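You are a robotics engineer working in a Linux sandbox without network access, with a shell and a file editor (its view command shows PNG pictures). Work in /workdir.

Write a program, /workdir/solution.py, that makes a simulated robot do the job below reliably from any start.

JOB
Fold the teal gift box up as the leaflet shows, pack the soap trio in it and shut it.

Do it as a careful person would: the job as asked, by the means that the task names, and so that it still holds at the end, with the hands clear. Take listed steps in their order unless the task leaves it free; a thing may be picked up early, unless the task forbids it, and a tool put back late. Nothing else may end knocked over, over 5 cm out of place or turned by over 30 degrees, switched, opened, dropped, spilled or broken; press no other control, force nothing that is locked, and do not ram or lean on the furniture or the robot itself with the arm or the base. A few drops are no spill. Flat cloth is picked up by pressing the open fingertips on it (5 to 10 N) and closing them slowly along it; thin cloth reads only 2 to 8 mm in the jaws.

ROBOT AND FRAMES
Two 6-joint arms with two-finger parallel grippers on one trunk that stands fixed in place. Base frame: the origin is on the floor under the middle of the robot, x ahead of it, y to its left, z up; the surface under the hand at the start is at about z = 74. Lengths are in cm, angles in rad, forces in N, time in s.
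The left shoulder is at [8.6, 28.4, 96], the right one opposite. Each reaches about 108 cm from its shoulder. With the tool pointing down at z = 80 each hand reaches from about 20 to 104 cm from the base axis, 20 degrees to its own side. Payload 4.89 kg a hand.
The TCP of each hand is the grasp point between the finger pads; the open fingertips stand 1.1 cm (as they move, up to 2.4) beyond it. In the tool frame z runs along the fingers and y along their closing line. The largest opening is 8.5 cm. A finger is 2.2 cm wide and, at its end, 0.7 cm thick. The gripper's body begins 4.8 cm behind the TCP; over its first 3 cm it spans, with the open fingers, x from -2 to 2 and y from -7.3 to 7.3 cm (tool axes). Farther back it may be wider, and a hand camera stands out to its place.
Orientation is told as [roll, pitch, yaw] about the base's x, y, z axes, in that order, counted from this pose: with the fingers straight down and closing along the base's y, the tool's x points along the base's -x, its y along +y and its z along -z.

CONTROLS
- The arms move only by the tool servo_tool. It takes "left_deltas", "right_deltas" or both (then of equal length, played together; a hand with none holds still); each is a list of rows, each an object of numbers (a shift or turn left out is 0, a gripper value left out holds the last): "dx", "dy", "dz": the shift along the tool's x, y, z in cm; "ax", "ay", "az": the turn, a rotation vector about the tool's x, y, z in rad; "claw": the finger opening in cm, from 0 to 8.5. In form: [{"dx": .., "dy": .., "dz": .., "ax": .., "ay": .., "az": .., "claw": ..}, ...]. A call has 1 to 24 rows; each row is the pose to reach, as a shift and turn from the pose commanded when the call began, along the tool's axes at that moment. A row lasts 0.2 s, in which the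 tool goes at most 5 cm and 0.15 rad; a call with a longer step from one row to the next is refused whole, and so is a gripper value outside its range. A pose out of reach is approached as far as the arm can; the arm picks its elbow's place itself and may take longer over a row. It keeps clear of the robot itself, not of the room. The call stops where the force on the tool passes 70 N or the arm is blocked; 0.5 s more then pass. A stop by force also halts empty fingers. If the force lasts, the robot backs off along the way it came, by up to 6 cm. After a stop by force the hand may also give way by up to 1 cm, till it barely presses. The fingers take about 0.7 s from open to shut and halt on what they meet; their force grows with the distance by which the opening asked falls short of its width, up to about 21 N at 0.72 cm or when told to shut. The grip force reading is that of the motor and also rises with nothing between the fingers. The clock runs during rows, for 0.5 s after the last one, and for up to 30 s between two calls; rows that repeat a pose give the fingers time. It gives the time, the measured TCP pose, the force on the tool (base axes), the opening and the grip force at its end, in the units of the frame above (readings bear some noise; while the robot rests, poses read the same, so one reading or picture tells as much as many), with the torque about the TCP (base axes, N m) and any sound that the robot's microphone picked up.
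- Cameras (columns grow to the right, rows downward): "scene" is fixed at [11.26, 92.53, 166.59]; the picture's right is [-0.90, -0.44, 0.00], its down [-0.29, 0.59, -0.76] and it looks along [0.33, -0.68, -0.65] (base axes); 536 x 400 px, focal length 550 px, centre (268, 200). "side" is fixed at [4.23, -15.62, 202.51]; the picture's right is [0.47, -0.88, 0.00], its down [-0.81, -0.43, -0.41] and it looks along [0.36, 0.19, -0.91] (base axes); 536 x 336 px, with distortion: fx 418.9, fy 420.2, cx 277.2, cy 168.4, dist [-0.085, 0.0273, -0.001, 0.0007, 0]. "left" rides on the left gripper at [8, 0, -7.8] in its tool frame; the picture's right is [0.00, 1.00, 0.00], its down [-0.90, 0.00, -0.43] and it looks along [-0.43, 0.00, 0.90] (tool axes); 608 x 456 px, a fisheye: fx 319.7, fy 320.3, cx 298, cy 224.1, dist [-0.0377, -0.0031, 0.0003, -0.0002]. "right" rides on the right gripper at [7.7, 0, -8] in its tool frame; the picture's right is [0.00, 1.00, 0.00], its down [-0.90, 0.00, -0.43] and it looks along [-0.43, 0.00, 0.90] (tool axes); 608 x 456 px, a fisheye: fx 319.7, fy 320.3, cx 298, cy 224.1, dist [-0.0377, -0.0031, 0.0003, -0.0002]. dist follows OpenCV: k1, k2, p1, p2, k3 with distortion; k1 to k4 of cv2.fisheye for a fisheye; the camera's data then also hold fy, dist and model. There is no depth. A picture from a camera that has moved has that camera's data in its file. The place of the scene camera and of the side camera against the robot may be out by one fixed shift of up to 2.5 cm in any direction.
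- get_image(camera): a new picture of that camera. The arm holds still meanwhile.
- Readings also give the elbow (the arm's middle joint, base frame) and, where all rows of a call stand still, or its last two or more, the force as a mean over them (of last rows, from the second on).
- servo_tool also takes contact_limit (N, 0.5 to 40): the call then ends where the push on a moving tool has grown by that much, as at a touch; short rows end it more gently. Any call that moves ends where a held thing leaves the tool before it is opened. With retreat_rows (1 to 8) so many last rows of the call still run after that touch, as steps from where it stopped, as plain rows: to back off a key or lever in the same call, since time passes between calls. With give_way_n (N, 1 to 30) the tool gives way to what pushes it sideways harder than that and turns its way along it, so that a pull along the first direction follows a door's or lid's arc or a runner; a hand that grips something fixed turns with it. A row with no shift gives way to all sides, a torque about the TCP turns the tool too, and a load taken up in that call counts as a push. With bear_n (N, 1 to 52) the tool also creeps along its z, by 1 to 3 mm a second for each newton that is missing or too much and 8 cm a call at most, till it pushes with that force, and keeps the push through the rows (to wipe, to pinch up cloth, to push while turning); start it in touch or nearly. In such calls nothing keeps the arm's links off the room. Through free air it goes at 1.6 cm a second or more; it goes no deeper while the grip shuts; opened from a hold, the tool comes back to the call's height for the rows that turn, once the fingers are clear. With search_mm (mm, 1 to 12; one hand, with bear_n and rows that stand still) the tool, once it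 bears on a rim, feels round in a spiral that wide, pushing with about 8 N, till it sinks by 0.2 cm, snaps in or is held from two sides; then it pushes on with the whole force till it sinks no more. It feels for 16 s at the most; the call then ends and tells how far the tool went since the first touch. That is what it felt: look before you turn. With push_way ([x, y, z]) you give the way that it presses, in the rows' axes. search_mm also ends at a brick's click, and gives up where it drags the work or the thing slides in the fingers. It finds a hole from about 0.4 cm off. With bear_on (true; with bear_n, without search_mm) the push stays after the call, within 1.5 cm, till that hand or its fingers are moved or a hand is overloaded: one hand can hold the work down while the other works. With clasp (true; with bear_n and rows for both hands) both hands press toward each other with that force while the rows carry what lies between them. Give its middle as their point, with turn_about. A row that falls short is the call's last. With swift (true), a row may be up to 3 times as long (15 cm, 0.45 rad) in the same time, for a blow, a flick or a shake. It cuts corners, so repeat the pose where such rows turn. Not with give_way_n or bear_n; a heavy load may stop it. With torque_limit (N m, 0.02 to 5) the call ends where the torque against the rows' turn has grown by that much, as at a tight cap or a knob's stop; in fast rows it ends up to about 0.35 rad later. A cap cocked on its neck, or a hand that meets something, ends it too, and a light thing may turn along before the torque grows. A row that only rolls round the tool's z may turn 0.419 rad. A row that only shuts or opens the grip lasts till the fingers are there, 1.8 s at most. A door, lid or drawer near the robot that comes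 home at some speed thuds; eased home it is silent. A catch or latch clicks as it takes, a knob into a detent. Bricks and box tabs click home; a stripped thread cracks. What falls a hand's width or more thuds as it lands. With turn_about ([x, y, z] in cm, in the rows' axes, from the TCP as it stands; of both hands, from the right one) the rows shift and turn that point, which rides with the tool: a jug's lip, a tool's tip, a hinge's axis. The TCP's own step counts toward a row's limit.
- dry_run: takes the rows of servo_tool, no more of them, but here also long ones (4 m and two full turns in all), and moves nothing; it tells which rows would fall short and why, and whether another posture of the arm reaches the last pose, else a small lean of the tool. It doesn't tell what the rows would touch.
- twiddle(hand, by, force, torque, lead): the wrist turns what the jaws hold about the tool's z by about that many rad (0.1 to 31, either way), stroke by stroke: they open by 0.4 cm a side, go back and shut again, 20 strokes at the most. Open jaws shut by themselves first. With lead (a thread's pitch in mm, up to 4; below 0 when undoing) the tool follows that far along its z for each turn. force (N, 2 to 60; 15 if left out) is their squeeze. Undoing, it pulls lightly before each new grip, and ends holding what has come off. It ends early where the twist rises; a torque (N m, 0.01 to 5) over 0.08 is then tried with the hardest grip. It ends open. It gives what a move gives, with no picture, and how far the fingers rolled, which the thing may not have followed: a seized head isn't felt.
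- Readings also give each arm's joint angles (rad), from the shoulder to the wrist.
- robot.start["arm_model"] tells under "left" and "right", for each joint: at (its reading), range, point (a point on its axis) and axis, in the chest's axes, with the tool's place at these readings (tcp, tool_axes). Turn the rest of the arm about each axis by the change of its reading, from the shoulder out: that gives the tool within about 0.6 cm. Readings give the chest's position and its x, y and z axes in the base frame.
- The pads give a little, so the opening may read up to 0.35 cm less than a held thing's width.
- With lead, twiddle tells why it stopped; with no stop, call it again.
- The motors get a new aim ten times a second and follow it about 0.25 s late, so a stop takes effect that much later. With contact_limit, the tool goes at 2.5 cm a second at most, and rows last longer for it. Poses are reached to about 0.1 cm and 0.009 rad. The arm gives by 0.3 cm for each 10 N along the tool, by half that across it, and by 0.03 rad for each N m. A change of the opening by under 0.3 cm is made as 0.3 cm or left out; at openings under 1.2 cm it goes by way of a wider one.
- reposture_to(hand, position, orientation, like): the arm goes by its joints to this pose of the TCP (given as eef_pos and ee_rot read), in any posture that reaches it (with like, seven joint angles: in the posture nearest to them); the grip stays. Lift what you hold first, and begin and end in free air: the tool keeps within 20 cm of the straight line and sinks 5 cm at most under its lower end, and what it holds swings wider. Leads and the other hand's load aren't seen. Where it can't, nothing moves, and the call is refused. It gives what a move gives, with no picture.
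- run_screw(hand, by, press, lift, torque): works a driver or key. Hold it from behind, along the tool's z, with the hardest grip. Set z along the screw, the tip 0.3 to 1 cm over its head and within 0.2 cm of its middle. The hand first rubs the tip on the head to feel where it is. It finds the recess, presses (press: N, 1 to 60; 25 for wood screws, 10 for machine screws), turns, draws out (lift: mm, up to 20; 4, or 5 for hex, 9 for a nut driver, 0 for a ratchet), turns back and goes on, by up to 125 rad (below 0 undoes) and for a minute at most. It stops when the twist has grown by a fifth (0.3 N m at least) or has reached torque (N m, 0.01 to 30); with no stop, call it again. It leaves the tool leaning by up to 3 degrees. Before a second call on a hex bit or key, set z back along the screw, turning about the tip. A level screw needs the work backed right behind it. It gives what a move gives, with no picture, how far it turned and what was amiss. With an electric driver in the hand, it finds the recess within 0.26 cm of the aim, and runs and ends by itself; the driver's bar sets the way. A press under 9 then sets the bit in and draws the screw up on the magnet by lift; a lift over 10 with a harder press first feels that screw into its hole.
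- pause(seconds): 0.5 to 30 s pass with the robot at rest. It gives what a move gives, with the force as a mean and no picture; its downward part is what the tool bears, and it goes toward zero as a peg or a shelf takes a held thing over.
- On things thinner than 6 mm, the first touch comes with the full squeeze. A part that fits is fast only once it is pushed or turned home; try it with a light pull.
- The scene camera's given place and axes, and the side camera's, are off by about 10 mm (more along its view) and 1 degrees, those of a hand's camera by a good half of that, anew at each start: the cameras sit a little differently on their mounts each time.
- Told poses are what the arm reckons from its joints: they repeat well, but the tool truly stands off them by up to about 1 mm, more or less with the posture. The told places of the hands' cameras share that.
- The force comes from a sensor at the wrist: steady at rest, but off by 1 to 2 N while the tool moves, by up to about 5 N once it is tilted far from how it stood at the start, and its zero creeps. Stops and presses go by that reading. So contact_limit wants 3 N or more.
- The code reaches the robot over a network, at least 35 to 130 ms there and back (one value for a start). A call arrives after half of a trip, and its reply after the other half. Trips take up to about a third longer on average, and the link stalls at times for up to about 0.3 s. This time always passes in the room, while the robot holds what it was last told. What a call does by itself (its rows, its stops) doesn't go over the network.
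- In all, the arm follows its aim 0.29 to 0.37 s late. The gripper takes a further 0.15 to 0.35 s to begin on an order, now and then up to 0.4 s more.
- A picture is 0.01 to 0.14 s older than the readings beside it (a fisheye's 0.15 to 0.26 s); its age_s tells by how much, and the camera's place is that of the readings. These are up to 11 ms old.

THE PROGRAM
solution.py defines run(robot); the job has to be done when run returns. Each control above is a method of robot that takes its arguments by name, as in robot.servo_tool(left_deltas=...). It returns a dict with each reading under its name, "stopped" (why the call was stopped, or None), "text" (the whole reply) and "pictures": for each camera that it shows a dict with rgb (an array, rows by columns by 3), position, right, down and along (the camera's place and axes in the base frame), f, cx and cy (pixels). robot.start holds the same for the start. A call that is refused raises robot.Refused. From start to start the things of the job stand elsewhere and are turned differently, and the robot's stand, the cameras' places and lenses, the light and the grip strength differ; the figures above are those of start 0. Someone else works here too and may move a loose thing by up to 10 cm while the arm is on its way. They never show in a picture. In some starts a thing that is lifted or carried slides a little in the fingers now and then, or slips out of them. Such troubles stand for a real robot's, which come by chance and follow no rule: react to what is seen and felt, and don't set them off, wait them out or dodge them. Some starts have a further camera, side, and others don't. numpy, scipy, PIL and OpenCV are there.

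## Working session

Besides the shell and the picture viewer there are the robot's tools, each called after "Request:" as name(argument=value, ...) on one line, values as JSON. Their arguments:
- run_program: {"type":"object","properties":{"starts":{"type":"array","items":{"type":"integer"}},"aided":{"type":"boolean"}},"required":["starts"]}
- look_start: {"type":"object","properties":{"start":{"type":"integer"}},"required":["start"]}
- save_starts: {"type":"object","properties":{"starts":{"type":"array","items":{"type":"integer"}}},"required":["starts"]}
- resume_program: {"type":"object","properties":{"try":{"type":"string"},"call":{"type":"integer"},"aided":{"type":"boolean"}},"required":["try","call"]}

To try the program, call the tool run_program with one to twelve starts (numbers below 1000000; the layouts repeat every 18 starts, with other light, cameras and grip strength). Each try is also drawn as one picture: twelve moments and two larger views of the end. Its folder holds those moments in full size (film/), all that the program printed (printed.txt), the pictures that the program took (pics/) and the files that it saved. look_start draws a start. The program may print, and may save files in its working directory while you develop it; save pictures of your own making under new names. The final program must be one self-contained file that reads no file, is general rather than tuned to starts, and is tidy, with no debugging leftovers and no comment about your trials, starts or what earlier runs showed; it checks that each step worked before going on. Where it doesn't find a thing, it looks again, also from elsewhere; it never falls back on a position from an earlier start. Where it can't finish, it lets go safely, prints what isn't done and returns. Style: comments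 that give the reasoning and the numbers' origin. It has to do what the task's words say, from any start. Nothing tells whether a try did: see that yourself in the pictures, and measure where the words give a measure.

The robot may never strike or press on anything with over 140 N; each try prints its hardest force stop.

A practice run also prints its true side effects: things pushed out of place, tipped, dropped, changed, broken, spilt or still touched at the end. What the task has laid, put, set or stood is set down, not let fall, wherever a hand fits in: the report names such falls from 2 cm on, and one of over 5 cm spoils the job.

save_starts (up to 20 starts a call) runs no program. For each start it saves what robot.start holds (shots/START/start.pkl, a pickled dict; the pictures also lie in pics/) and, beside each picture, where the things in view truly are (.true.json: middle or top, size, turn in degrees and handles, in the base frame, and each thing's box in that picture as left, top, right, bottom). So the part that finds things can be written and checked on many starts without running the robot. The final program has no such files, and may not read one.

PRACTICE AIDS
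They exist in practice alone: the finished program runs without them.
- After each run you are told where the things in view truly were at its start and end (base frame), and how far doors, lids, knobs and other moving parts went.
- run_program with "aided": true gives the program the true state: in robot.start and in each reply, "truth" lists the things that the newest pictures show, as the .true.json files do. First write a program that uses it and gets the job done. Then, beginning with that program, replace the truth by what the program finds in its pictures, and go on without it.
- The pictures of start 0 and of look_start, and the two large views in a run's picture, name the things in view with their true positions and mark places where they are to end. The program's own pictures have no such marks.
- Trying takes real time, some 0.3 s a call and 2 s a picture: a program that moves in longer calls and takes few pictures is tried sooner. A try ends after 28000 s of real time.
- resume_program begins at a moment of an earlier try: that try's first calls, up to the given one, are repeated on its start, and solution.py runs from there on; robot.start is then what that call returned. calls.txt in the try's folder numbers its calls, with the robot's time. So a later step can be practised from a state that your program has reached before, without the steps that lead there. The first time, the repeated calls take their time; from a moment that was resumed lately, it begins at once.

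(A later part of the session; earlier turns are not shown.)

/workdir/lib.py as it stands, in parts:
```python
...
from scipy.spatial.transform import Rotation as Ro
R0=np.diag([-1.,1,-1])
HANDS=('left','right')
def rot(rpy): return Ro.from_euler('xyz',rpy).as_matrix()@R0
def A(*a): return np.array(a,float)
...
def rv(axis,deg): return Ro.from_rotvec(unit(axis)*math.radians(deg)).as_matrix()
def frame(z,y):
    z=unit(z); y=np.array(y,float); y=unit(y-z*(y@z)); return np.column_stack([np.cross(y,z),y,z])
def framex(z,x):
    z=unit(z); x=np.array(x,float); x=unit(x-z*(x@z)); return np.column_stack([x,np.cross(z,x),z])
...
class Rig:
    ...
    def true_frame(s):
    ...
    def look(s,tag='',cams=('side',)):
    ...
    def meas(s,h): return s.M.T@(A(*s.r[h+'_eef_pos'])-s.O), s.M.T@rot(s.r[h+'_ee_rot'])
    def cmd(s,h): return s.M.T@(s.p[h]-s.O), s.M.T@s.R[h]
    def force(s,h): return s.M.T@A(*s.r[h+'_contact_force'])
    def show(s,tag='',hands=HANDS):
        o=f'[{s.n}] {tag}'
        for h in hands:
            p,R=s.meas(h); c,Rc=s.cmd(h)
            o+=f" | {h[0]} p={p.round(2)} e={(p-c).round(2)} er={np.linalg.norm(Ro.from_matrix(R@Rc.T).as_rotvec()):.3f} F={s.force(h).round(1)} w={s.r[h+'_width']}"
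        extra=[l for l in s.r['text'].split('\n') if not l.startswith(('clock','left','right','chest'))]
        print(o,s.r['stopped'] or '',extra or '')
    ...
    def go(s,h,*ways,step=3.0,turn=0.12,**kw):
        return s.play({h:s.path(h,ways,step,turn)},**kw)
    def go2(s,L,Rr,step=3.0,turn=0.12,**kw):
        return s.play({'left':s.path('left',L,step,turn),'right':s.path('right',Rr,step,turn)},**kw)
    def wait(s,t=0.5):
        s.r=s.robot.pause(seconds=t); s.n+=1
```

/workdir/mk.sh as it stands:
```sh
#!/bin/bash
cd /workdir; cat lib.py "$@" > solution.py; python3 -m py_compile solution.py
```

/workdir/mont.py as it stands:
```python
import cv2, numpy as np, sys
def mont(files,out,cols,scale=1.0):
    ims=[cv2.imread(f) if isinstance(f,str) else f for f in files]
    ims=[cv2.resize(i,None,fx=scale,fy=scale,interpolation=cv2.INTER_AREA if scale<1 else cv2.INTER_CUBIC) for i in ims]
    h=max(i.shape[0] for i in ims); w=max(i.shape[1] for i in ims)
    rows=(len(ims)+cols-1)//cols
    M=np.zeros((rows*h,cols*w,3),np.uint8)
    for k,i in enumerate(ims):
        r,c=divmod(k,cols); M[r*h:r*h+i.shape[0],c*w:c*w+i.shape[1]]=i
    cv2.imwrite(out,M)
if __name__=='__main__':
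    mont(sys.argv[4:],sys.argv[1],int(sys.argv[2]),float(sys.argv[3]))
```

```bash
cd /workdir; python3 - <<'E'
s=open('lib.py').read()
s=s.replace("R0=np.diag","np.set_printoptions(suppress=True)\ndef log(*a):\n    with open('log.txt','a') as f: print(*a,file=f)\nR0=np.diag",1).replace("        print(","        log(")
open('lib.py','w').write(s)
E
head -14 runs/004_start4/printed.txt | cut -c1-220
cat > e1.py <<'E'
def run(robot):
    g=Rig(robot); g.O=A(37.4,13.7,74); g.M=rv((0,0,1),-102)
    D=frame((0,0,-1),(-1,0,0)); z=2.45
    for u in np.arange(21.0,20.0,-0.1):
        g.go('right',((u,0,z),D),step=.3); g.show('u%.1f'%u,['right'])
        if g.force('right')[0]>3.5: break
    for k in range(1,10):
        g.go('right',((u-0.02*k,0,z+.2*k),D),step=.3); g.show('lift',['right'])
    g.look('lift')
E
./mk.sh e1.py
```

```text
<class 'list'>
[37.44754876 13.68869571 74.        ] [[-0.20923092  0.97786626  0.        ]
 [-0.97786626 -0.20923092  0.        ]
 [ 0.          0.          1.        ]]
[1] above | l p=[-3.02 -0.04 15.02] e=[-0.02 -0.04  0.02] er=0.007 F=[0.1 0.2 0.2] w=0.0 | r p=[22.96 -0.03 15.04] e=[-0.04 -0.03  0.04] er=0.006 F=[0. 0. 0.] w=0.0  
[2] low | l p=[-3.05 -0.05  3.97] e=[-0.05 -0.05 -0.03] er=0.006 F=[0.1 0.  0.3] w=0.0 | r p=[22.95 -0.04  3.99] e=[-0.05 -0.04 -0.01] er=0.003 F=[-0.   0.1 -0.1] w=0.0  
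[3] z3.0 | l p=[-2.97  0.02  3.3 ] e=[0.03 0.02 0.  ] er=0.005 F=[ 0.5 -0.1  0.3] w=0.0 | r p=[22.91  0.04  3.01] e=[-0.09  0.04  0.01] er=0.003 F=[ 0.2 -0.1  0. ] w=0.0  
[4] z2.8 | l p=[-2.99  0.02  3.07] e=[ 0.01  0.02 -0.03] er=0.005 F=[0.2 0.  0. ] w=0.0 | r p=[22.89  0.    2.83] e=[-0.11  0.    0.03] er=0.003 F=[0.3 0.2 0.4] w=0.0  
[5] z2.7 | l p=[-3.    0.01  2.99] e=[ 0.    0.01 -0.01] er=0.005 F=[0.1 0.2 0. ] w=0.0 | r p=[22.9   0.    2.74] e=[-0.1   0.    0.04] er=0.003 F=[ 0.  -0.2  0.2] w=0.0  
[6] z2.6 | l p=[-2.99  0.02  2.88] e=[ 0.01  0.02 -0.02] er=0.005 F=[ 0.4 -0.1  0.3] w=0.0 | r p=[22.89  0.    2.6 ] e=[-0.11  0.    0.  ] er=0.003 F=[ 0.3 -0.1  0.1] w=0.0  
[7] z2.5 | l p=[-2.99  0.02  2.78] e=[ 0.01  0.02 -0.02] er=0.005 F=[ 0.2 -0.1  0.3] w=0.0 | r p=[22.93 -0.    2.5 ] e=[-0.07 -0.    0.  ] er=0.003 F=[ 0.4 -0.1  0.3] w=0.0  
[8] z2.4 | l p=[-3.03  0.01  2.71] e=[-0.03  0.01  0.01] er=0.005 F=[ 0.2 -0.7  0.9] w=0.0 | r p=[ 2.29e+01 -1.00e-02  2.42e+00] e=[-0.1  -0.01  0.02] er=0.003 F=[0.6 0.1 0.7] w=0.0  
[9] z2.3 | l p=[-3.03  0.01  2.7 ] e=[-0.03  0.01  0.1 ] er=0.005 F=[-0.1 -0.6  3.1] w=0.0 | r p=[ 2.291e+01 -1.000e-02  2.370e+00] e=[-0.09 -0.01  0.07] er=0.003 F=[ 0.4 -0.1  1.6] w=0.0  
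[10] z2.2 | l p=[-3.03  0.01  2.69] e=[-0.03  0.01  0.19] er=0.005 F=[-0.4 -1.3  6.1] w=0.0 | r p=[ 2.291e+01 -1.000e-02  2.370e+00] e=[-0.09 -0.01  0.17] er=0.002 F=[ 0.6 -0.2  2.9] w=0.0  
```

Request:
resume_program(try="004_start4", call=25, aided=true)

```text
start 4: the program ran to its end; ended at 40 s after 17 calls; force stops 0; side effects: soap box is still touched; picture: runs/005_start4/film.png
truly, at the start (base frame, cm): teal gift box middle [37.4, 13.7, 74.1], turned -102.0 degrees; soap trio middle [40.7, -26.1, 75.4], turned 121.0 degrees; teal gift box inside top [37.8, 13.6, 74.3], turned -102.0 degrees; teal gift box left lid wing middle [55.8, 20.1, 74.1], turned to 0.0 degrees (shut 90.0, open 0.0); teal gift box left back ear middle [47.8, 23.2, 74.1], turned to 0.0 degrees (shut 90.0, open 0.0); teal gift box right lid wing middle [51.5, 0.3, 74.1], turned to 0.0 degrees (shut 90.0, open 0.0); teal gift box tuck flap middle [61.1, 8.6, 74.1], turned to -0.0 degrees (shut 90.0, open 0.0); teal gift box lid middle [53.5, 10.2, 74.1], turned to -0.0 degrees (shut 90.0, open 0.0); teal gift box left inner wall middle [41.2, 31.2, 74.1], turned to 0.0 degrees (shut 90.0, open 0.0); teal gift box left wall top middle [40.6, 28.3, 74.1], turned to 0.0 degrees (shut 90.0, open 0.0); teal gift box right back ear middle [43.0, 0.8, 74.1], turned to 0.0 degrees (shut 90.0, open 0.0); teal gift box left outer wall middle [40.0, 25.4, 74.1], turned to -0.0 degrees (shut 90.0, open 0.0); teal gift box back wall middle [45.6, 11.9, 74.1], turned to -0.0 degrees (shut 90.0, open 0.0); teal gift box right inner wall middle [33.7, -3.8, 74.1], turned to 0.0 degrees (shut 90.0, open 0.0); teal gift box right wall top middle [34.3, -1.0, 74.1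], turned to 0.0 degrees (shut 90.0, open 0.0); leaflet middle [86.0, 3.6, 87.3], turned -92.0 degrees
truly, at the end (base frame, cm): teal gift box middle [37.4, 13.7, 74.1], turned -102.0 degrees; soap trio middle [40.7, -26.1, 75.4], turned 121.0 degrees; teal gift box inside top [37.8, 13.6, 74.3], turned -102.0 degrees; teal gift box right inner wall middle [33.7, -3.8, 74.2], turned to 0.0 degrees (shut 90.0, open 0.0); teal gift box right wall top middle [34.3, -1.0, 74.2], turned to -0.0 degrees (shut 90.0, open 0.0); teal gift box right outer wall middle [34.9, 2.0, 74.2], turned to 0.0 degrees (shut 90.0, open 0.0); teal gift box front wall middle [29.4, 15.4, 74.1], turned to 0.0 degrees (shut 90.0, open 0.0); teal gift box back wall middle [45.6, 11.9, 74.1], turned to 0.0 degrees (shut 90.0, open 0.0); teal gift box left outer wall middle [40.0, 25.4, 74.1], turned to 0.0 degrees (shut 90.0, open 0.0); teal gift box left back ear middle [47.8, 23.2, 74.1], turned to 0.0 degrees (shut 90.0, open 0.0); teal gift box left front ear middle [31.9, 26.6, 74.1], turned to 0.0 degrees (shut 90.0, open 0.0); teal gift box left wall top middle [40.6, 28.3, 74.1], turned to -0.0 degrees (shut 90.0, open 0.0); teal gift box right front ear middle [27.1, 4.2, 74.2], turned to 0.0 degrees (shut 90.0, open 0.0); teal gift box right back ear middle [43.0, 0.8, 74.1], turned to 0.0 degrees (shut 90.0, open 0.0); teal gift box left inner wall middle [41.2, 31.2, 74.1], turned to -0.0 degrees (shut 90.0, open 0.0); teal gift box lid middle [53.5, 10.2, 74.1], turned to -0.0 degrees (shut 90.0, open 0.0)
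truly, parts that move: teal gift box left lid wing turns from 90 (shut) to 0 (open) degrees: 0 at the start, 0 to 0 on the way, 0 at the end; teal gift box left back ear turns from 90 (shut) to 0 (open) degrees: 0 at the start, 0 to 0 on the way, 0 at the end; teal gift box right lid wing turns from 90 (shut) to 0 (open) degrees: 0 at the start, 0 to 0 on the way, 0 at the end; teal gift box tuck flap turns from 90 (shut) to 0 (open) degrees: -0 at the start, -0 to -0 on the way, -0 at the end; teal gift box lid turns from 90 (shut) to 0 (open) degrees: -0 at the start, -0 to -0 on the way, -0 at the end; teal gift box left inner wall turns from 90 (shut) to 0 (open) degrees: 0 at the start, 0 to 0 on the way, -0 at the end; teal gift box left wall top turns from 90 (shut) to 0 (open) degrees: 0 at the start, 0 to 0 on the way, -0 at the end; teal gift box right back ear turns from 90 (shut) to 0 (open) degrees: 0 at the start, 0 to 0 on the way, 0 at the end
```

```bash
cd /workdir; cat > ll.sh <<'E'
#!/bin/bash
cd /workdir; d=$(ls -d runs/* | sort | tail -${2:-1} | head -1); echo $d; cat $d/log.txt | cut -c1-${1:-240}; tail -5 $d/printed.txt
E
chmod +x ll.sh; ./ll.sh
```

```text
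runs/005_start4
[1] u21.0 | r p=[21.03 -0.03  2.43] e=[ 0.03 -0.03 -0.02] er=0.005 F=[ 1.7  0.7 -0.2] w=0.0  
[2] u20.9 | r p=[20.92 -0.04  2.54] e=[ 0.02 -0.04  0.09] er=0.005 F=[2.5 0.7 3.4] w=0.0  
[3] u20.8 | r p=[20.86 -0.04  2.62] e=[ 0.06 -0.04  0.17] er=0.005 F=[3.2 0.6 4.3] w=0.0  
[4] u20.7 | r p=[20.76 -0.05  2.61] e=[ 0.06 -0.05  0.16] er=0.005 F=[2.5 0.6 3.5] w=0.0  
[5] u20.6 | r p=[20.6  -0.06  2.64] e=[ 0.   -0.06  0.19] er=0.003 F=[ 2.3 -1.3  4.5] w=0.0  
[6] u20.5 | r p=[20.53 -0.04  2.63] e=[ 0.03 -0.04  0.18] er=0.005 F=[ 3.2 -1.   5.1] w=0.0  
[7] u20.4 | r p=[20.45 -0.08  2.63] e=[ 0.05 -0.08  0.18] er=0.005 F=[ 3.6 -0.7  5.6] w=0.0  
[8] lift | r p=[20.36  0.02  2.66] e=[-0.02  0.02  0.01] er=0.003 F=[ 0.  -0.1 -0.2] w=0.0  
[9] lift | r p=[20.36  0.    2.9 ] e=[0.   0.   0.05] er=0.003 F=[-0.2 -0.1  0. ] w=0.0  
[10] lift | r p=[20.36 -0.01  3.06] e=[ 0.02 -0.01  0.01] er=0.003 F=[0.2 0.2 0.1] w=0.0  
[11] lift | r p=[20.32  0.03  3.3 ] e=[-0.    0.03  0.05] er=0.003 F=[ 0.5 -0.2 -0.2] w=0.0  
[12] lift | r p=[20.29 -0.    3.52] e=[-0.01 -0.    0.07] er=0.003 F=[ 0.1 -0.3 -0.5] w=0.0  
[13] lift | r p=[20.24 -0.07  3.72] e=[-0.04 -0.07  0.07] er=0.003 F=[ 0.2 -0.1 -0.6] w=0.0  
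[14] lift | r p=[20.23 -0.1   3.83] e=[-0.03 -0.1  -0.02] er=0.003 F=[ 0.3 -0.  -0.3] w=0.0  
[15] lift | r p=[20.16 -0.06  4.05] e=[-0.08 -0.06  0.  ] er=0.003 F=[ 0.4 -0.3 -0.3] w=0.0  
[16] lift | r p=[20.2  -0.03  4.25] e=[-0.02 -0.03  0.  ] er=0.003 F=[ 0.  -0.1 -0.2] w=0.0  
[17] LOOK lift: ([37.4, 13.7, 74.1], -102.0, 0) F=0 B=0 LFe=0 RFe=0 LBe=0 RBe=0 Lo=0 Lt=-0 Li=-0 Ro=0 Rt=-0 Ri=0 lid=-0
```

```bash
cd /workdir; cat > e1.py <<'E'
def run(robot):
    g=Rig(robot); g.O=A(0,0,74)
    h='right'
    P=A(50,-12,0)
    g.go('left',((50,45,30),R0))
    for claw in (0,8.5,3.0):
      for ax,angs in (((1,0,0),(0,5,10,20,30,45,60,70)),((0,1,0),(10,30,50,70,80))):
        if claw and ax[1]: continue
        for a in angs:
            if claw and a>60: continue
            R=rv(ax,a)@R0 if ax[0] else rv((0,0,1),90)@rv(ax,-a)@R0
            z0=4+claw/2*math.sin(math.radians(a))+(1.5 if a>55 else 0)
            g.go(h,(P+A(0,0,z0+2),None,claw),(P+A(0,0,z0+2),R,claw),(P+A(0,0,z0),R,claw))
            g.go(h,(P+A(0,0,0),R),step=.25,contact_limit=3)
            p,Rm=g.meas(h); F=g.force(h); Mo=A(*g.r[h+'_moment'])
            log(claw,ax,a,'z',p[2].round(2),'n',(-Rm[2]).round(3),'F',F,'M',Mo,g.r[h+'_width'],g.r['stopped'][:20] if g.r['stopped'] else None)
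    g.go(h,((50,-12,20),R0,0))
    g.go(h,((50,0,20),rot([0,-1.13,1.57]),8.5))
    for yaw,claw in ((1.57,0),(1.57,3),(1.57,8.5),(0,0)):
        g.go('left',((50,12,20),rot([0,0,yaw]),claw)); g.wait(1)
        robot.get_image(camera='right'); log(yaw,claw,g.r['left_eef_pos'],g.r['left_ee_rot'])
E
./mk.sh e1.py
```

```text
(no output)
```

Request:
run_program(starts=[4])

```text
start 4: the program ran to its end; ended at 152 s after 69 calls; force stops 0; side effects: none; picture: runs/006_start4/film.png
truly, at the start (base frame, cm): teal gift box middle [37.4, 13.7, 74.1], turned -102.0 degrees; soap trio middle [40.7, -26.1, 75.4], turned 121.0 degrees; teal gift box inside top [37.8, 13.6, 74.3], turned -102.0 degrees; teal gift box left lid wing middle [55.8, 20.1, 74.1], turned to 0.0 degrees (shut 90.0, open 0.0); teal gift box left back ear middle [47.8, 23.2, 74.1], turned to 0.0 degrees (shut 90.0, open 0.0); teal gift box right lid wing middle [51.5, 0.3, 74.1], turned to 0.0 degrees (shut 90.0, open 0.0); teal gift box tuck flap middle [61.1, 8.6, 74.1], turned to -0.0 degrees (shut 90.0, open 0.0); teal gift box lid middle [53.5, 10.2, 74.1], turned to -0.0 degrees (shut 90.0, open 0.0); teal gift box left inner wall middle [41.2, 31.2, 74.1], turned to 0.0 degrees (shut 90.0, open 0.0); teal gift box left wall top middle [40.6, 28.3, 74.1], turned to 0.0 degrees (shut 90.0, open 0.0); teal gift box right back ear middle [43.0, 0.8, 74.1], turned to 0.0 degrees (shut 90.0, open 0.0); teal gift box left outer wall middle [40.0, 25.4, 74.1], turned to -0.0 degrees (shut 90.0, open 0.0); teal gift box back wall middle [45.6, 11.9, 74.1], turned to -0.0 degrees (shut 90.0, open 0.0); teal gift box right inner wall middle [33.7, -3.8, 74.1], turned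 to 0.0 degrees (shut 90.0, open 0.0); teal gift box right wall top middle [34.3, -1.0, 74.1], turned to 0.0 degrees (shut 90.0, open 0.0); leaflet middle [86.0, 3.6, 87.3], turned -92.0 degrees
truly, at the end (base frame, cm): teal gift box middle [37.4, 13.7, 74.1], turned -102.0 degrees; soap trio middle [40.7, -26.1, 75.4], turned 121.0 degrees; teal gift box inside top [37.8, 13.6, 74.3], turned -102.0 degrees; teal gift box right lid wing middle [51.5, 0.3, 74.1], turned to 0.0 degrees (shut 90.0, open 0.0); teal gift box lid middle [53.5, 10.2, 74.1], turned to -0.0 degrees (shut 90.0, open 0.0); teal gift box back wall middle [45.6, 11.9, 74.1], turned to -0.0 degrees (shut 90.0, open 0.0); teal gift box right back ear middle [43.0, 0.8, 74.1], turned to 0.0 degrees (shut 90.0, open 0.0); teal gift box left lid wing middle [55.8, 20.1, 74.1], turned to 0.0 degrees (shut 90.0, open 0.0); teal gift box left back ear middle [47.8, 23.2, 74.1], turned to 0.0 degrees (shut 90.0, open 0.0); teal gift box tuck flap middle [61.1, 8.6, 74.1], turned to -0.0 degrees (shut 90.0, open 0.0); teal gift box right outer wall middle [34.9, 2.0, 74.1], turned to -0.0 degrees (shut 90.0, open 0.0); teal gift box right wall top middle [34.3, -1.0, 74.1], turned to 0.0 degrees (shut 90.0, open 0.0); teal gift box left outer wall middle [40.0, 25.4, 74.1], turned to -0.0 degrees (shut 90.0, open 0.0); teal gift box right inner wall middle [33.7, -3.8, 74.1], turned to 0.0 degrees (shut 90.0, open 0.0); teal gift box left wall top middle [40.6, 28.3, 74.1], turned to 0.0 degrees (shut 90.0, open 0.0); teal gift box front wall middle [29.4, 15.4, 74.1], turned to 0.0 degrees (shut 90.0, open 0.0)
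truly, parts that move: teal gift box left lid wing turns from 90 (shut) to 0 (open) degrees: 0 at the start, 0 to 0 on the way, 0 at the end; teal gift box left back ear turns from 90 (shut) to 0 (open) degrees: 0 at the start, 0 to 0 on the way, 0 at the end; teal gift box right lid wing turns from 90 (shut) to 0 (open) degrees: 0 at the start, 0 to 0 on the way, 0 at the end; teal gift box tuck flap turns from 90 (shut) to 0 (open) degrees: -0 at the start, -0 to -0 on the way, -0 at the end; teal gift box lid turns from 90 (shut) to 0 (open) degrees: -0 at the start, -0 to -0 on the way, -0 at the end; teal gift box left inner wall turns from 90 (shut) to 0 (open) degrees: 0 at the start, 0 to 0 on the way, 0 at the end; teal gift box left wall top turns from 90 (shut) to 0 (open) degrees: 0 at the start, 0 to 0 on the way, 0 at the end; teal gift box right back ear turns from 90 (shut) to 0 (open) degrees: 0 at the start, 0 to 0 on the way, 0 at the end
```

```bash
cd /workdir; ./ll.sh; python3 - <<'E'
import cv2,glob
from mont import mont
d=sorted(glob.glob('runs/*'))[-1]
fr=sorted(glob.glob(d+'/pics/*right.png'))[1:]
mont([cv2.rotate(cv2.imread(f),cv2.ROTATE_180)[:340,130:490] for f in fr],'v/b.png',4,1.3)
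E
```

```text
runs/006_start4
0 (1, 0, 0) 0 z 2.35 n [-0.    -0.003  1.   ] F [0.  0.2 0.8] M [-0.02 -0.03  0.  ] 0.0 stopped in row 9 (ri
0 (1, 0, 0) 5 z 2.37 n [ 0.002 -0.082  0.997] F [ 0.6 -0.4  0.3] M [0.08 0.06 0.  ] 0.0 stopped in row 9 (ri
0 (1, 0, 0) 10 z 2.35 n [-0.005 -0.175  0.985] F [-0.1 -0.3 -0.1] M [ 0.08 -0.05  0.  ] 0.0 stopped in row 9 (ri
0 (1, 0, 0) 20 z 2.32 n [ 0.002 -0.346  0.938] F [ 0.3  0.2 -0.2] M [0.02 0.   0.  ] 0.0 stopped in row 9 (ri
0 (1, 0, 0) 30 z 2.23 n [-0.    -0.497  0.868] F [ 0.4  0.7 -0.7] M [0.   0.02 0.  ] 0.0 stopped in row 9 (ri
0 (1, 0, 0) 45 z 1.96 n [ 0.002 -0.71   0.705] F [ 0.4  0.9 -0.5] M [0.05 0.01 0.  ] 0.0 stopped in row 11 (r
0 (1, 0, 0) 60 z 2.08 n [-0.002 -0.861  0.509] F [-4.4 -5.  11.4] M [-1.26  0.23 -0.27] 0.0 stopped in row 16 (r
0 (1, 0, 0) 70 z 3.61 n [ 0.004 -0.94   0.342] F [ 0.   2.6 -2.3] M [ 0.17 -0.04 -0.07] 0.0 stopped in row 10 (r
0 (0, 1, 0) 10 z 2.51 n [ 0.177 -0.005  0.984] F [0.  0.  0.6] M [ 0.   -0.01 -0.01] 0.0 stopped in row 8 (ri
0 (0, 1, 0) 30 z 2.57 n [ 0.501 -0.003  0.865] F [ 0.7  0.  -0.4] M [0.06 0.06 0.02] 0.0 stopped in row 8 (ri
0 (0, 1, 0) 50 z 2.33 n [0.767 0.006 0.642] F [ 0.4  1.3 -0.9] M [ 0.08 -0.01  0.  ] 0.0 stopped in row 9 (ri
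0 (0, 1, 0) 70 z 5.41 n [ 0.939 -0.003  0.345] F [ 0.3  2.8 -2.7] M [ 0.21 -0.02 -0.03] 0.0 stopped in row 3 (ri
0 (0, 1, 0) 80 z 6.14 n [0.952 0.032 0.304] F [ 1.   2.7 -2.8] M [0.24 0.01 0.09] 0.0 stopped in row 2 (ri
8.5 (1, 0, 0) 0 z 1.14 n [-0.    -0.017  1.   ] F [0.2 0.3 0.7] M [-0.01  0.05  0.  ] 8.52 stopped in row 14 (r
8.5 (1, 0, 0) 5 z 1.44 n [-0.002 -0.089  0.996] F [0.4 0.7 0.8] M [-0.07  0.09  0.01] 8.52 stopped in row 14 (r
8.5 (1, 0, 0) 10 z 1.85 n [-0.002 -0.168  0.986] F [0.2 0.4 0.1] M [-0.02  0.04  0.  ] 8.52 stopped in row 14 (r
8.5 (1, 0, 0) 20 z 2.63 n [ 0.002 -0.342  0.94 ] F [ 0.4 -0.2 -0.6] M [0.07 0.05 0.02] 8.52 stopped in row 14 (r
8.5 (1, 0, 0) 30 z 3.29 n [-0.002 -0.501  0.865] F [ 0.4  0.2 -1.2] M [0.07 0.03 0.02] 8.52 stopped in row 14 (r
8.5 (1, 0, 0) 45 z 4.14 n [-0.    -0.708  0.707] F [ 1.1  1.6 -1.2] M [0.06 0.04 0.04] 8.52 stopped in row 14 (r
8.5 (1, 0, 0) 60 z 4.89 n [ 0.002 -0.864  0.504] F [ 1.2  2.4 -0.5] M [ 0.07 -0.01  0.04] 8.52 stopped in row 20 (r
3.0 (1, 0, 0) 0 z 2.36 n [-0.004 -0.009  1.   ] F [-0.5  0.   1. ] M [ 0.01 -0.03  0.  ] 2.96 stopped in row 9 (ri
3.0 (1, 0, 0) 5 z 2.48 n [ 0.002 -0.082  0.997] F [ 0.2 -0.2  0.9] M [0.03 0.01 0.  ] 2.96 stopped in row 9 (ri
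3.0 (1, 0, 0) 10 z 2.61 n [-0.    -0.173  0.985] F [ 0.5 -0.1  0.3] M [0.01 0.03 0.  ] 2.96 stopped in row 9 (ri
3.0 (1, 0, 0) 20 z 2.84 n [-0.    -0.347  0.938] F [ 0.7  0.  -0.1] M [0.01 0.08 0.02] 2.96 stopped in row 9 (ri
3.0 (1, 0, 0) 30 z 2.98 n [ 0.005 -0.499  0.867] F [ 0.3  0.7 -0.6] M [0.04 0.01 0.01] 2.96 stopped in row 9 (ri
3.0 (1, 0, 0) 45 z 3.05 n [-0.003 -0.707  0.707] F [ 0.7  1.9 -0.3] M [0.07 0.05 0.04] 2.96 stopped in row 11 (r
3.0 (1, 0, 0) 60 z 3.13 n [ 0.003 -0.866  0.5  ] F [ 0.7  2.5 -1.8] M [ 0.06 -0.01  0.02] 2.96 stopped in row 18 (r
1.57 0 [49.93, 12.03, 93.96] [0.0, 0.002, 1.569]
1.57 3 [49.93, 12.03, 93.96] [0.0, 0.002, 1.569]
1.57 8.5 [49.94, 12.03, 93.96] [0.0, 0.002, 1.569]
0 0 [49.94, 12.03, 93.98] [-0.003, 0.002, 0.003]
```

View /workdir/v/b.png

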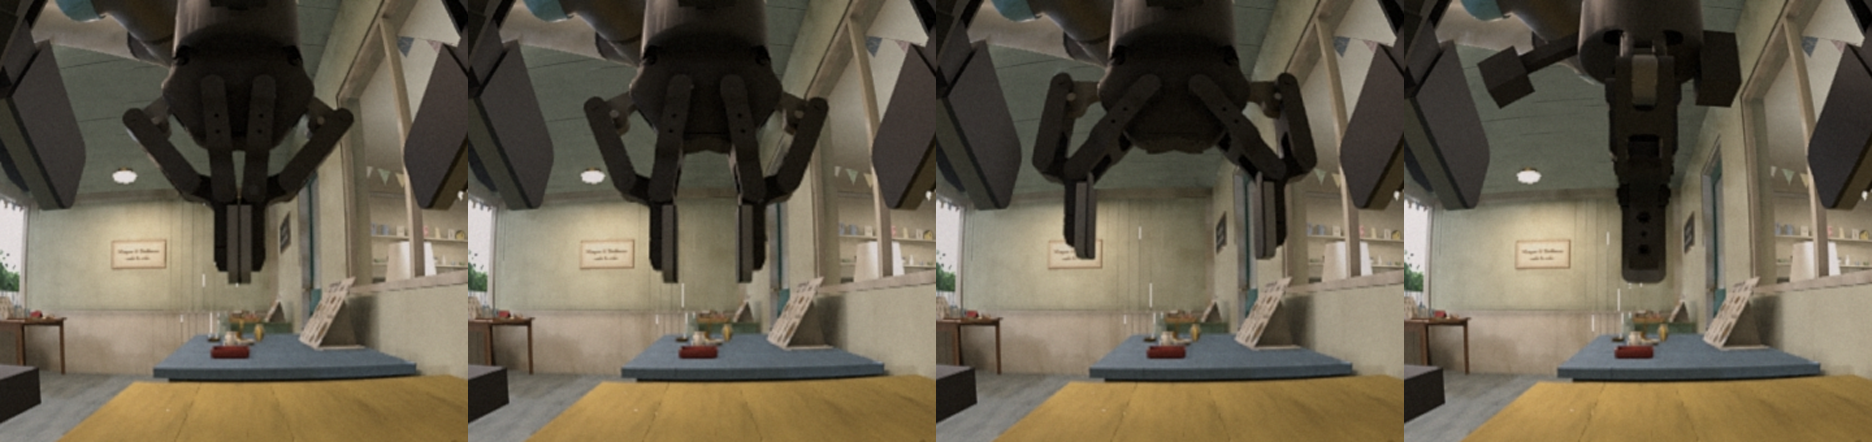

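```bash
cd /workdir; cat > e1.py <<'E'
def run(robot):
    g=Rig(robot); g.true_frame()
    D=frame((0,0,-1),(-1,0,0)); S=framex((0,0,-1),(1,0,0))
    g.go2([((-5,0,15),D,0)],[((23,0,15),S,0)]); g.go2([((-5,0,4),D,0)],[((23,0,4),S,0)])
    z=2.42
    g.go2([((-5,0,2.35),D,0)],[((22,0,z),S,0)],step=.5); g.show('down')
    for u in np.arange(21.6,20.5,-0.1):
        g.go('right',((u,0,z),S),step=.3); g.show('u%.1f'%u,['right'])
        if g.force('right')[0]>3: break
    r=u-1.1-9.32
    for a in (1,2,3,5,8,12):
        t=math.radians(a)
        g.go('right',((9.32+1.1+r*math.cos(t),0,z+r*math.sin(t)),S),step=.3); g.show('lift%d'%a,['right'])
        if a in (3,12): g.look('lift')
E
./mk.sh e1.py
```

```text
(no output)
```

Request:
run_program(starts=[4], aided=true)

```text
start 4: the program ran to its end; ended at 14 s after 13 calls; force stops 0; side effects: soap box is still touched; picture: runs/007_start4/film.png
truly, at the start (base frame, cm): teal gift box middle [37.4, 13.7, 74.1], turned -102.0 degrees; soap trio middle [40.7, -26.1, 75.4], turned 121.0 degrees; teal gift box inside top [37.8, 13.6, 74.3], turned -102.0 degrees; teal gift box left lid wing middle [55.8, 20.1, 74.1], turned to 0.0 degrees (shut 90.0, open 0.0); teal gift box left back ear middle [47.8, 23.2, 74.1], turned to 0.0 degrees (shut 90.0, open 0.0); teal gift box right lid wing middle [51.5, 0.3, 74.1], turned to 0.0 degrees (shut 90.0, open 0.0); teal gift box tuck flap middle [61.1, 8.6, 74.1], turned to -0.0 degrees (shut 90.0, open 0.0); teal gift box lid middle [53.5, 10.2, 74.1], turned to -0.0 degrees (shut 90.0, open 0.0); teal gift box left inner wall middle [41.2, 31.2, 74.1], turned to 0.0 degrees (shut 90.0, open 0.0); teal gift box left wall top middle [40.6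, 28.3, 74.1], turned to 0.0 degrees (shut 90.0, open 0.0); teal gift box right back ear middle [43.0, 0.8, 74.1], turned to 0.0 degrees (shut 90.0, open 0.0); teal gift box left outer wall middle [40.0, 25.4, 74.1], turned to -0.0 degrees (shut 90.0, open 0.0); teal gift box back wall middle [45.6, 11.9, 74.1], turned to -0.0 degrees (shut 90.0, open 0.0); teal gift box right inner wall middle [33.7, -3.8, 74.1], turned to 0.0 degrees (shut 90.0, open 0.0); teal gift box right wall top middle [34.3, -1.0, 74.1], turned to 0.0 degrees (shut 90.0, open 0.0); leaflet middle [86.0, 3.6, 87.3], turned -92.0 degrees
truly, at the end (base frame, cm): teal gift box middle [37.5, 13.7, 74.1], turned -102.0 degrees; soap trio middle [40.7, -26.1, 75.4], turned 121.0 degrees; teal gift box inside top [37.9, 13.7, 74.3], turned -102.0 degrees; teal gift box right inner wall middle [33.7, -3.8, 74.4], turned to 1.4 degrees (shut 90.0, open 0.0); teal gift box left outer wall middle [40.0, 25.5, 74.2], turned to 0.0 degrees (shut 90.0, open 0.0); teal gift box right wall top middle [34.3, -0.9, 74.2], turned to 1.3 degrees (shut 90.0, open 0.0); teal gift box front wall middle [29.4, 15.5, 74.2], turned to 0.0 degrees (shut 90.0, open 0.0); teal gift box back wall middle [45.6, 12.0, 74.1], turned to 0.0 degrees (shut 90.0, open 0.0); teal gift box left wall top middle [40.6, 28.4, 74.2], turned to -0.0 degrees (shut 90.0, open 0.0); teal gift box right outer wall middle [35.0, 2.0, 74.2], turned to 0.6 degrees (shut 90.0, open 0.0); teal gift box left front ear middle [31.9, 26.7, 74.2], turned to 0.0 degrees (shut 90.0, open 0.0); teal gift box left back ear middle [47.9, 23.2, 74.2], turned to 0.0 degrees (shut 90.0, open 0.0); teal gift box left inner wall middle [41.2, 31.3, 74.2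], turned to -0.0 degrees (shut 90.0, open 0.0); teal gift box right back ear middle [43.1, 0.8, 74.2], turned to 0.0 degrees (shut 90.0, open 0.0); teal gift box right front ear middle [27.1, 4.2, 74.2], turned to 0.0 degrees (shut 90.0, open 0.0); teal gift box lid middle [53.5, 10.3, 74.1], turned to -0.0 degrees (shut 90.0, open 0.0)
truly, parts that move: teal gift box left lid wing turns from 90 (shut) to 0 (open) degrees: 0 at the start, 0 to 0 on the way, 0 at the end; teal gift box left back ear turns from 90 (shut) to 0 (open) degrees: 0 at the start, 0 to 0 on the way, 0 at the end; teal gift box right lid wing turns from 90 (shut) to 0 (open) degrees: 0 at the start, 0 to 0 on the way, 0 at the end; teal gift box tuck flap turns from 90 (shut) to 0 (open) degrees: -0 at the start, -0 to -0 on the way, -0 at the end; teal gift box lid turns from 90 (shut) to 0 (open) degrees: -0 at the start, -0 to -0 on the way, -0 at the end; teal gift box left inner wall turns from 90 (shut) to 0 (open) degrees: 0 at the start, 0 to 0 on the way, -0 at the end; teal gift box left wall top turns from 90 (shut) to 0 (open) degrees: 0 at the start, 0 to 0 on the way, -0 at the end; teal gift box right back ear turns from 90 (shut) to 0 (open) degrees: 0 at the start, 0 to 0 on the way, 0 at the end
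```

```bash
cd /workdir; ./ll.sh
```

```text
runs/007_start4
[3] down | l p=[-4.99 -0.04  2.68] e=[ 0.01 -0.04  0.33] er=0.003 F=[-0.  -2.4 10.1] w=0.0 | r p=[21.95  0.02  2.41] e=[-0.05  0.02 -0.01] er=0.004 F=[ 0.1 -0.2  0.2] w=0.0  
[4] u21.6 | r p=[21.57  0.05  2.44] e=[-0.03  0.05  0.02] er=0.004 F=[ 0.6 -0.2 -0.2] w=0.0  
[5] u21.5 | r p=[21.55  0.03  2.44] e=[0.05 0.03 0.02] er=0.006 F=[ 4.2  0.3 -0.2] w=0.0  
[6] lift1 | r p=[21.5   0.    2.59] e=[ 0.01  0.   -0.02] er=0.006 F=[ 3.6  0.4 -0.2] w=0.0  
[7] lift2 | r p=[21.5  0.   2.8] e=[ 0.01  0.   -0.01] er=0.006 F=[ 3.  -0.6 -0.3] w=0.0  
[8] lift3 | r p=[21.47 -0.    3.01] e=[-0.01 -0.    0.01] er=0.007 F=[ 4.2  0.5 -0.6] w=0.0  
[9] LOOK lift: ([37.5, 13.7, 74.1], -102.0, 0) F=0 B=0 LFe=0 RFe=0 LBe=0 RBe=0 Lo=0 Lt=-0 Li=-0 Ro=2 Rt=1 Ri=1 lid=0
[10] lift5 | r p=[21.39 -0.02  3.42] e=[-0.07 -0.02  0.03] er=0.004 F=[ 0.2  0.5 -0.6] w=0.0  
[11] lift8 | r p=[21.31  0.    3.92] e=[-0.08  0.   -0.04] er=0.004 F=[ 0.2  0.  -0.7] w=0.0  
[12] lift12 | r p=[21.24  0.01  4.73] e=[-0.02  0.01  0.01] er=0.004 F=[ 0.7 -0.4 -0.4] w=0.0  
[13] LOOK lift: ([37.5, 13.7, 74.1], -102.0, 0) F=0 B=0 LFe=0 RFe=0 LBe=0 RBe=0 Lo=0 Lt=-0 Li=-0 Ro=1 Rt=1 Ri=1 lid=-0
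```

```bash
cd /workdir; cat > cam.py <<'E'
import numpy as np, cv2, json
def load(f):
    c=json.load(open(f[:-4]+'.json')); c['rgb']=cv2.imread(f)[:,:,::-1].copy(); return c
def project(c,P):
    d=np.asarray(P,float)-np.array(c['position'])
    x=d@np.array(c['right']);y=d@np.array(c['down']);z=d@np.array(c['along'])
    if c.get('model')=='fisheye':
        r=np.hypot(x,y); t=np.arctan2(r,z); k=c['dist']; t2=t*t
        td=t*(1+t2*(k[0]+t2*(k[1]+t2*(k[2]+t2*k[3])))); s=td/np.maximum(r,1e-9); a,b=x*s,y*s
    else:
        a,b=x/z,y/z
        if 'dist' in c:
            k1,k2,p1,p2,k3=c['dist']; r2=a*a+b*b; s=1+r2*(k1+r2*(k2+r2*k3))
            a,b=a*s+2*p1*a*b+p2*(r2+2*a*a),b*s+p1*(r2+2*b*b)+2*p2*a*b
    return np.stack([c['cx']+c['f']*a,c['cy']+c.get('fy',c['f'])*b],-1)
def ortho(c,O,U,V,ur,vr,ppc=20,grid=0):
    us=np.arange(ur[0],ur[1],1/ppc); vs=np.arange(vr[1],vr[0],-1/ppc)
    P=np.array(O)+us[None,:,None]*np.array(U)+vs[:,None,None]*np.array(V)
    q=project(c,P).astype(np.float32)
    im=cv2.remap(c['rgb'],q[...,0],q[...,1],cv2.INTER_CUBIC)[:,:,::-1].copy()
    if grid:
        ov=im.copy()
        for u in range(int(np.ceil(ur[0])),int(ur[1])+1,grid):
            x=int(round((u-ur[0])*ppc)); cv2.line(ov,(x,0),(x,im.shape[0]),(0,255,255) if u%5==0 else (255,255,255),1)
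            if u%5==0: cv2.putText(im,str(u),(x+2,12),0,.45,(0,0,255),2)
        for v in range(int(np.ceil(vr[0])),int(vr[1])+1,grid):
            y=int(round((vr[1]-v)*ppc)); cv2.line(ov,(0,y),(im.shape[1],y),(0,255,255) if v%5==0 else (255,255,255),1)
            if v%5==0: cv2.putText(im,str(v),(2,y-2),0,.45,(0,0,255),2)
        im=cv2.addWeighted(im,.75,ov,.25,0)
    return im
E
python3 - <<'E'
from cam import *; from mont import mont; import glob
fr=sorted(glob.glob('runs/006_start4/pics/*right.png'))[1:]
ims=[]
for f in fr:
    c=load(f); c['rgb']=(255*(c['rgb']/255.)**.5).astype(np.uint8)
    ims.append(ortho(c,(49.93,11.0,93.96),(1,0,0),(0,0,1),(-11,11),(-4,20),20,1))
mont(ims,'v/a.png',4,1)
fs=sorted(glob.glob('runs/003_start0/pics/*left.png'))
a=np.radians(-74.3);U=(np.cos(a),np.sin(a),0);V=(-np.sin(a),np.cos(a),0)
mont([ortho(load(fs[6]),(36.2,11.1,74.28),U,V,(-22,22),(-13,28),22,1),ortho(load(fs[7]),(36.2,11.1,74.28),U,V,(0,22),(-13,13),34,1)],'v/b.png',2,1)
E
```

```text
(no output)
```

View /workdir/v/a.png

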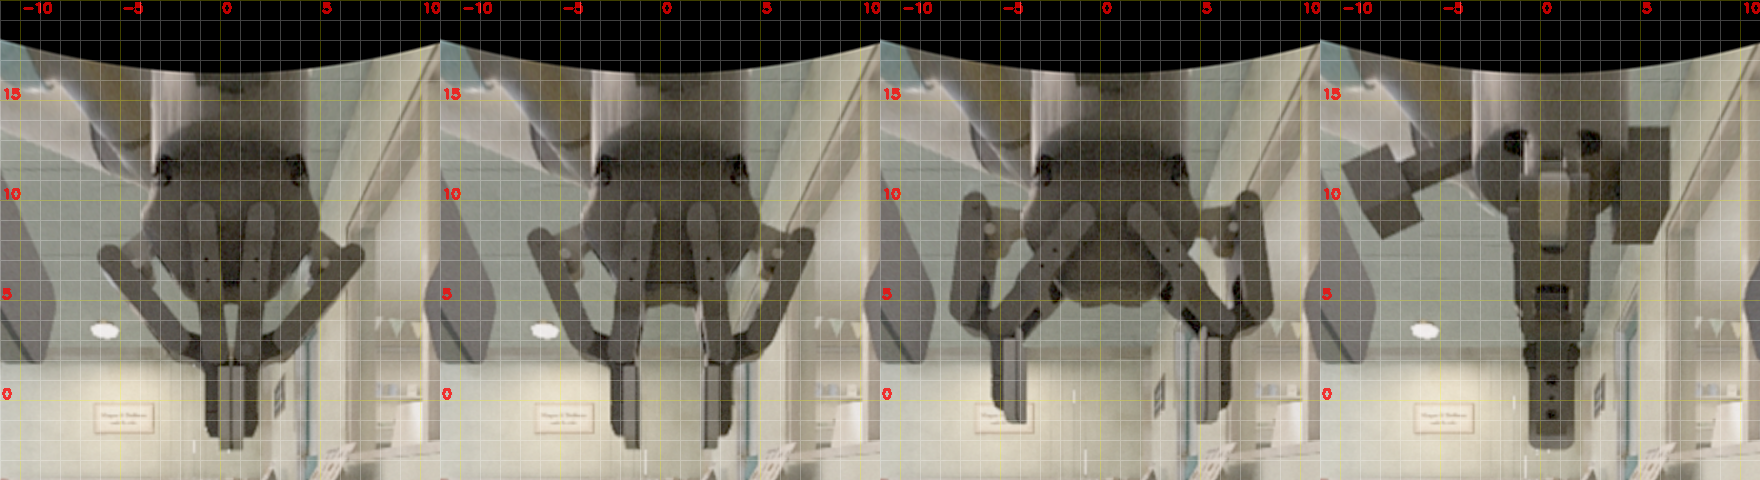

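View /workdir/v/b.png

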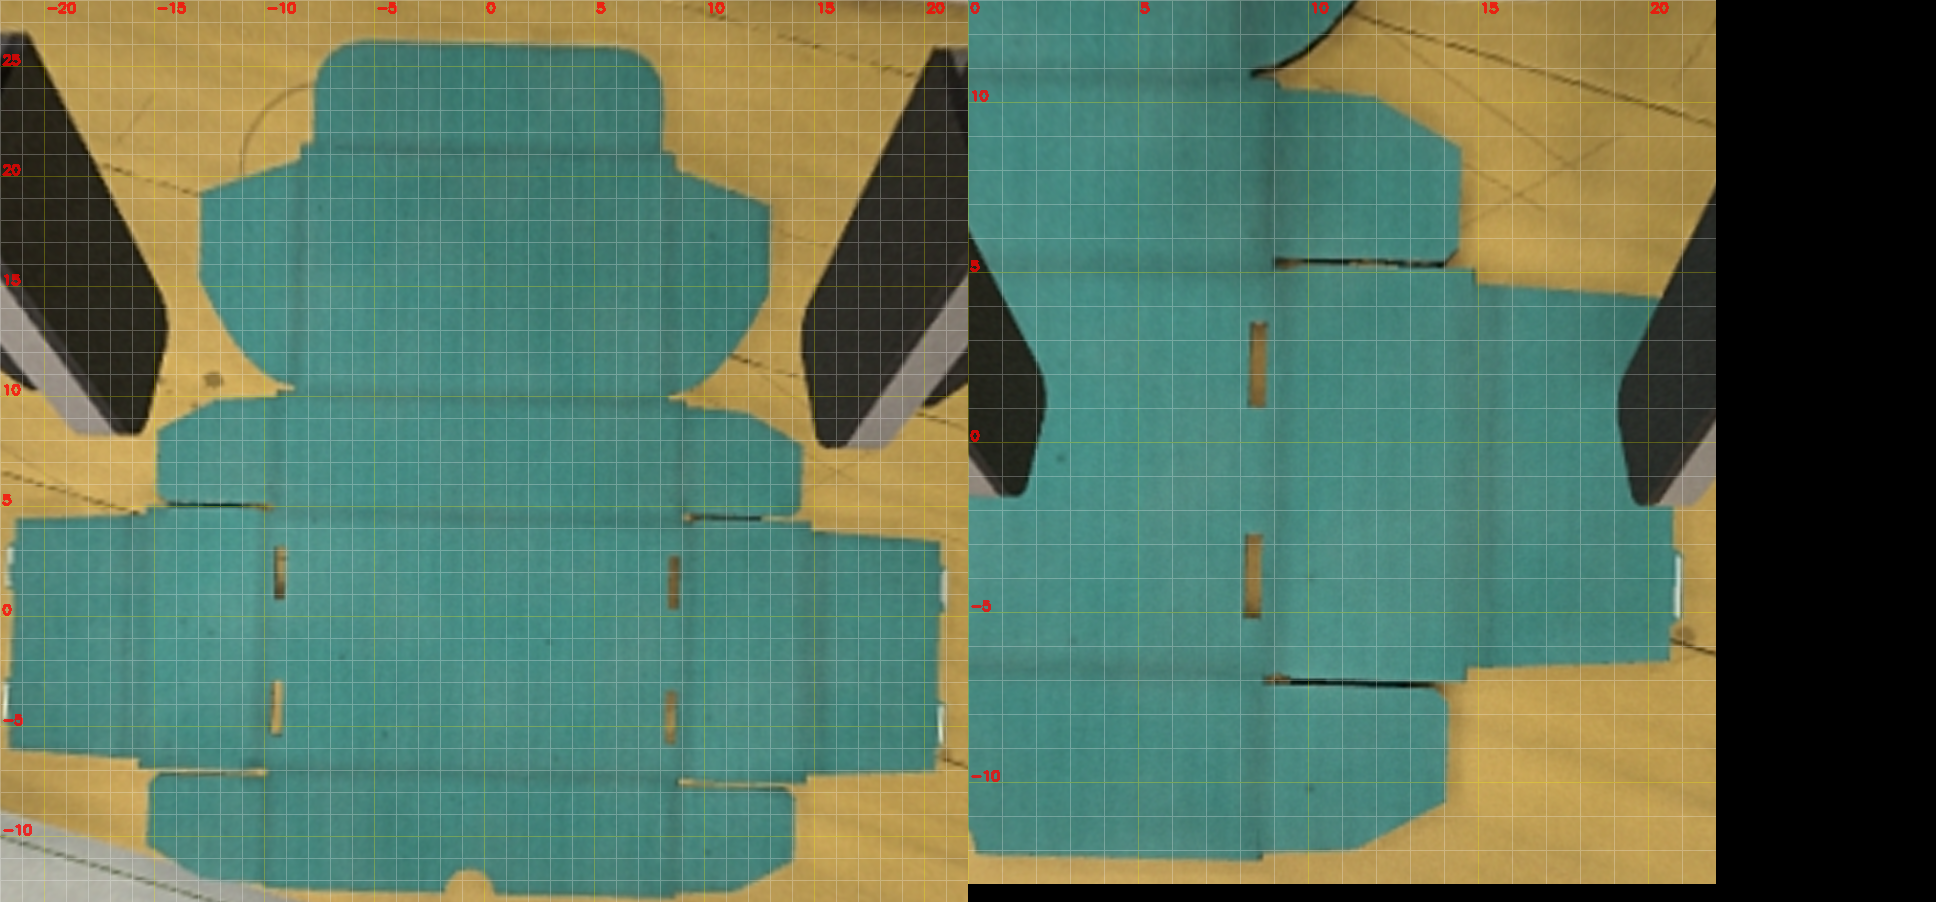

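```bash
cd /workdir; cat >> lib.py <<'E'
def tipz(w): return 2.36-5.657+math.sqrt(5.7**2-(w/2-0.7)**2)
def at(pt,R,loc): return A(*pt)-R@A(*loc)
U,V,Z=np.eye(3)
D=frame((0,0,-1),(-1,0,0))
E
cat > e1.py <<'E'
def run(robot):
    g=Rig(robot); g.true_frame()
    H=rv(V,-35)@D
    g.go2([((-6,0,15),H,0)],[((5,-13.5,15),D,0)]); g.go2([((-7,1,4),H,0)],[((5,-13,4),D,0)])
    z=2.42
    g.go2([(at((-6,1,-0.05),H,(0,-.4,2.33)),H,0)],[((5,-12.6,z),D,0)],step=.5); g.show('down')
    g.go('right',((5,-11,z),D),step=.2,contact_limit=3); g.show('touch',['right'])
    p,_=g.cmd('right')
    ways=[(p,D)]*3+[(p+A(0,5.3*(1-math.cos(t)),5.3*math.sin(t)),D) for t in np.radians(np.arange(1,16,1.5))]
    g.go('right',*ways,bear_n=3,push_way=[-1,0,0]); g.show('lift')
    g.look('lift')
    p,_=g.cmd('right')
    g.go('right',(p+A(0,-1,0),D)); g.look('released')
    # push from beneath with the leading bottom corner on an arc
    def arc(a,r=4.6):
        t=math.radians(a); return A(5,-5.63-r*math.cos(t)-0.14*math.sin(t),0.14+r*math.sin(t)-0.14*math.cos(t))
    def pose(a):
        R=rv(U,max(10,min(60,100-a)))@D
        return R
E
./mk.sh e1.py
```

```text
(no output)
```

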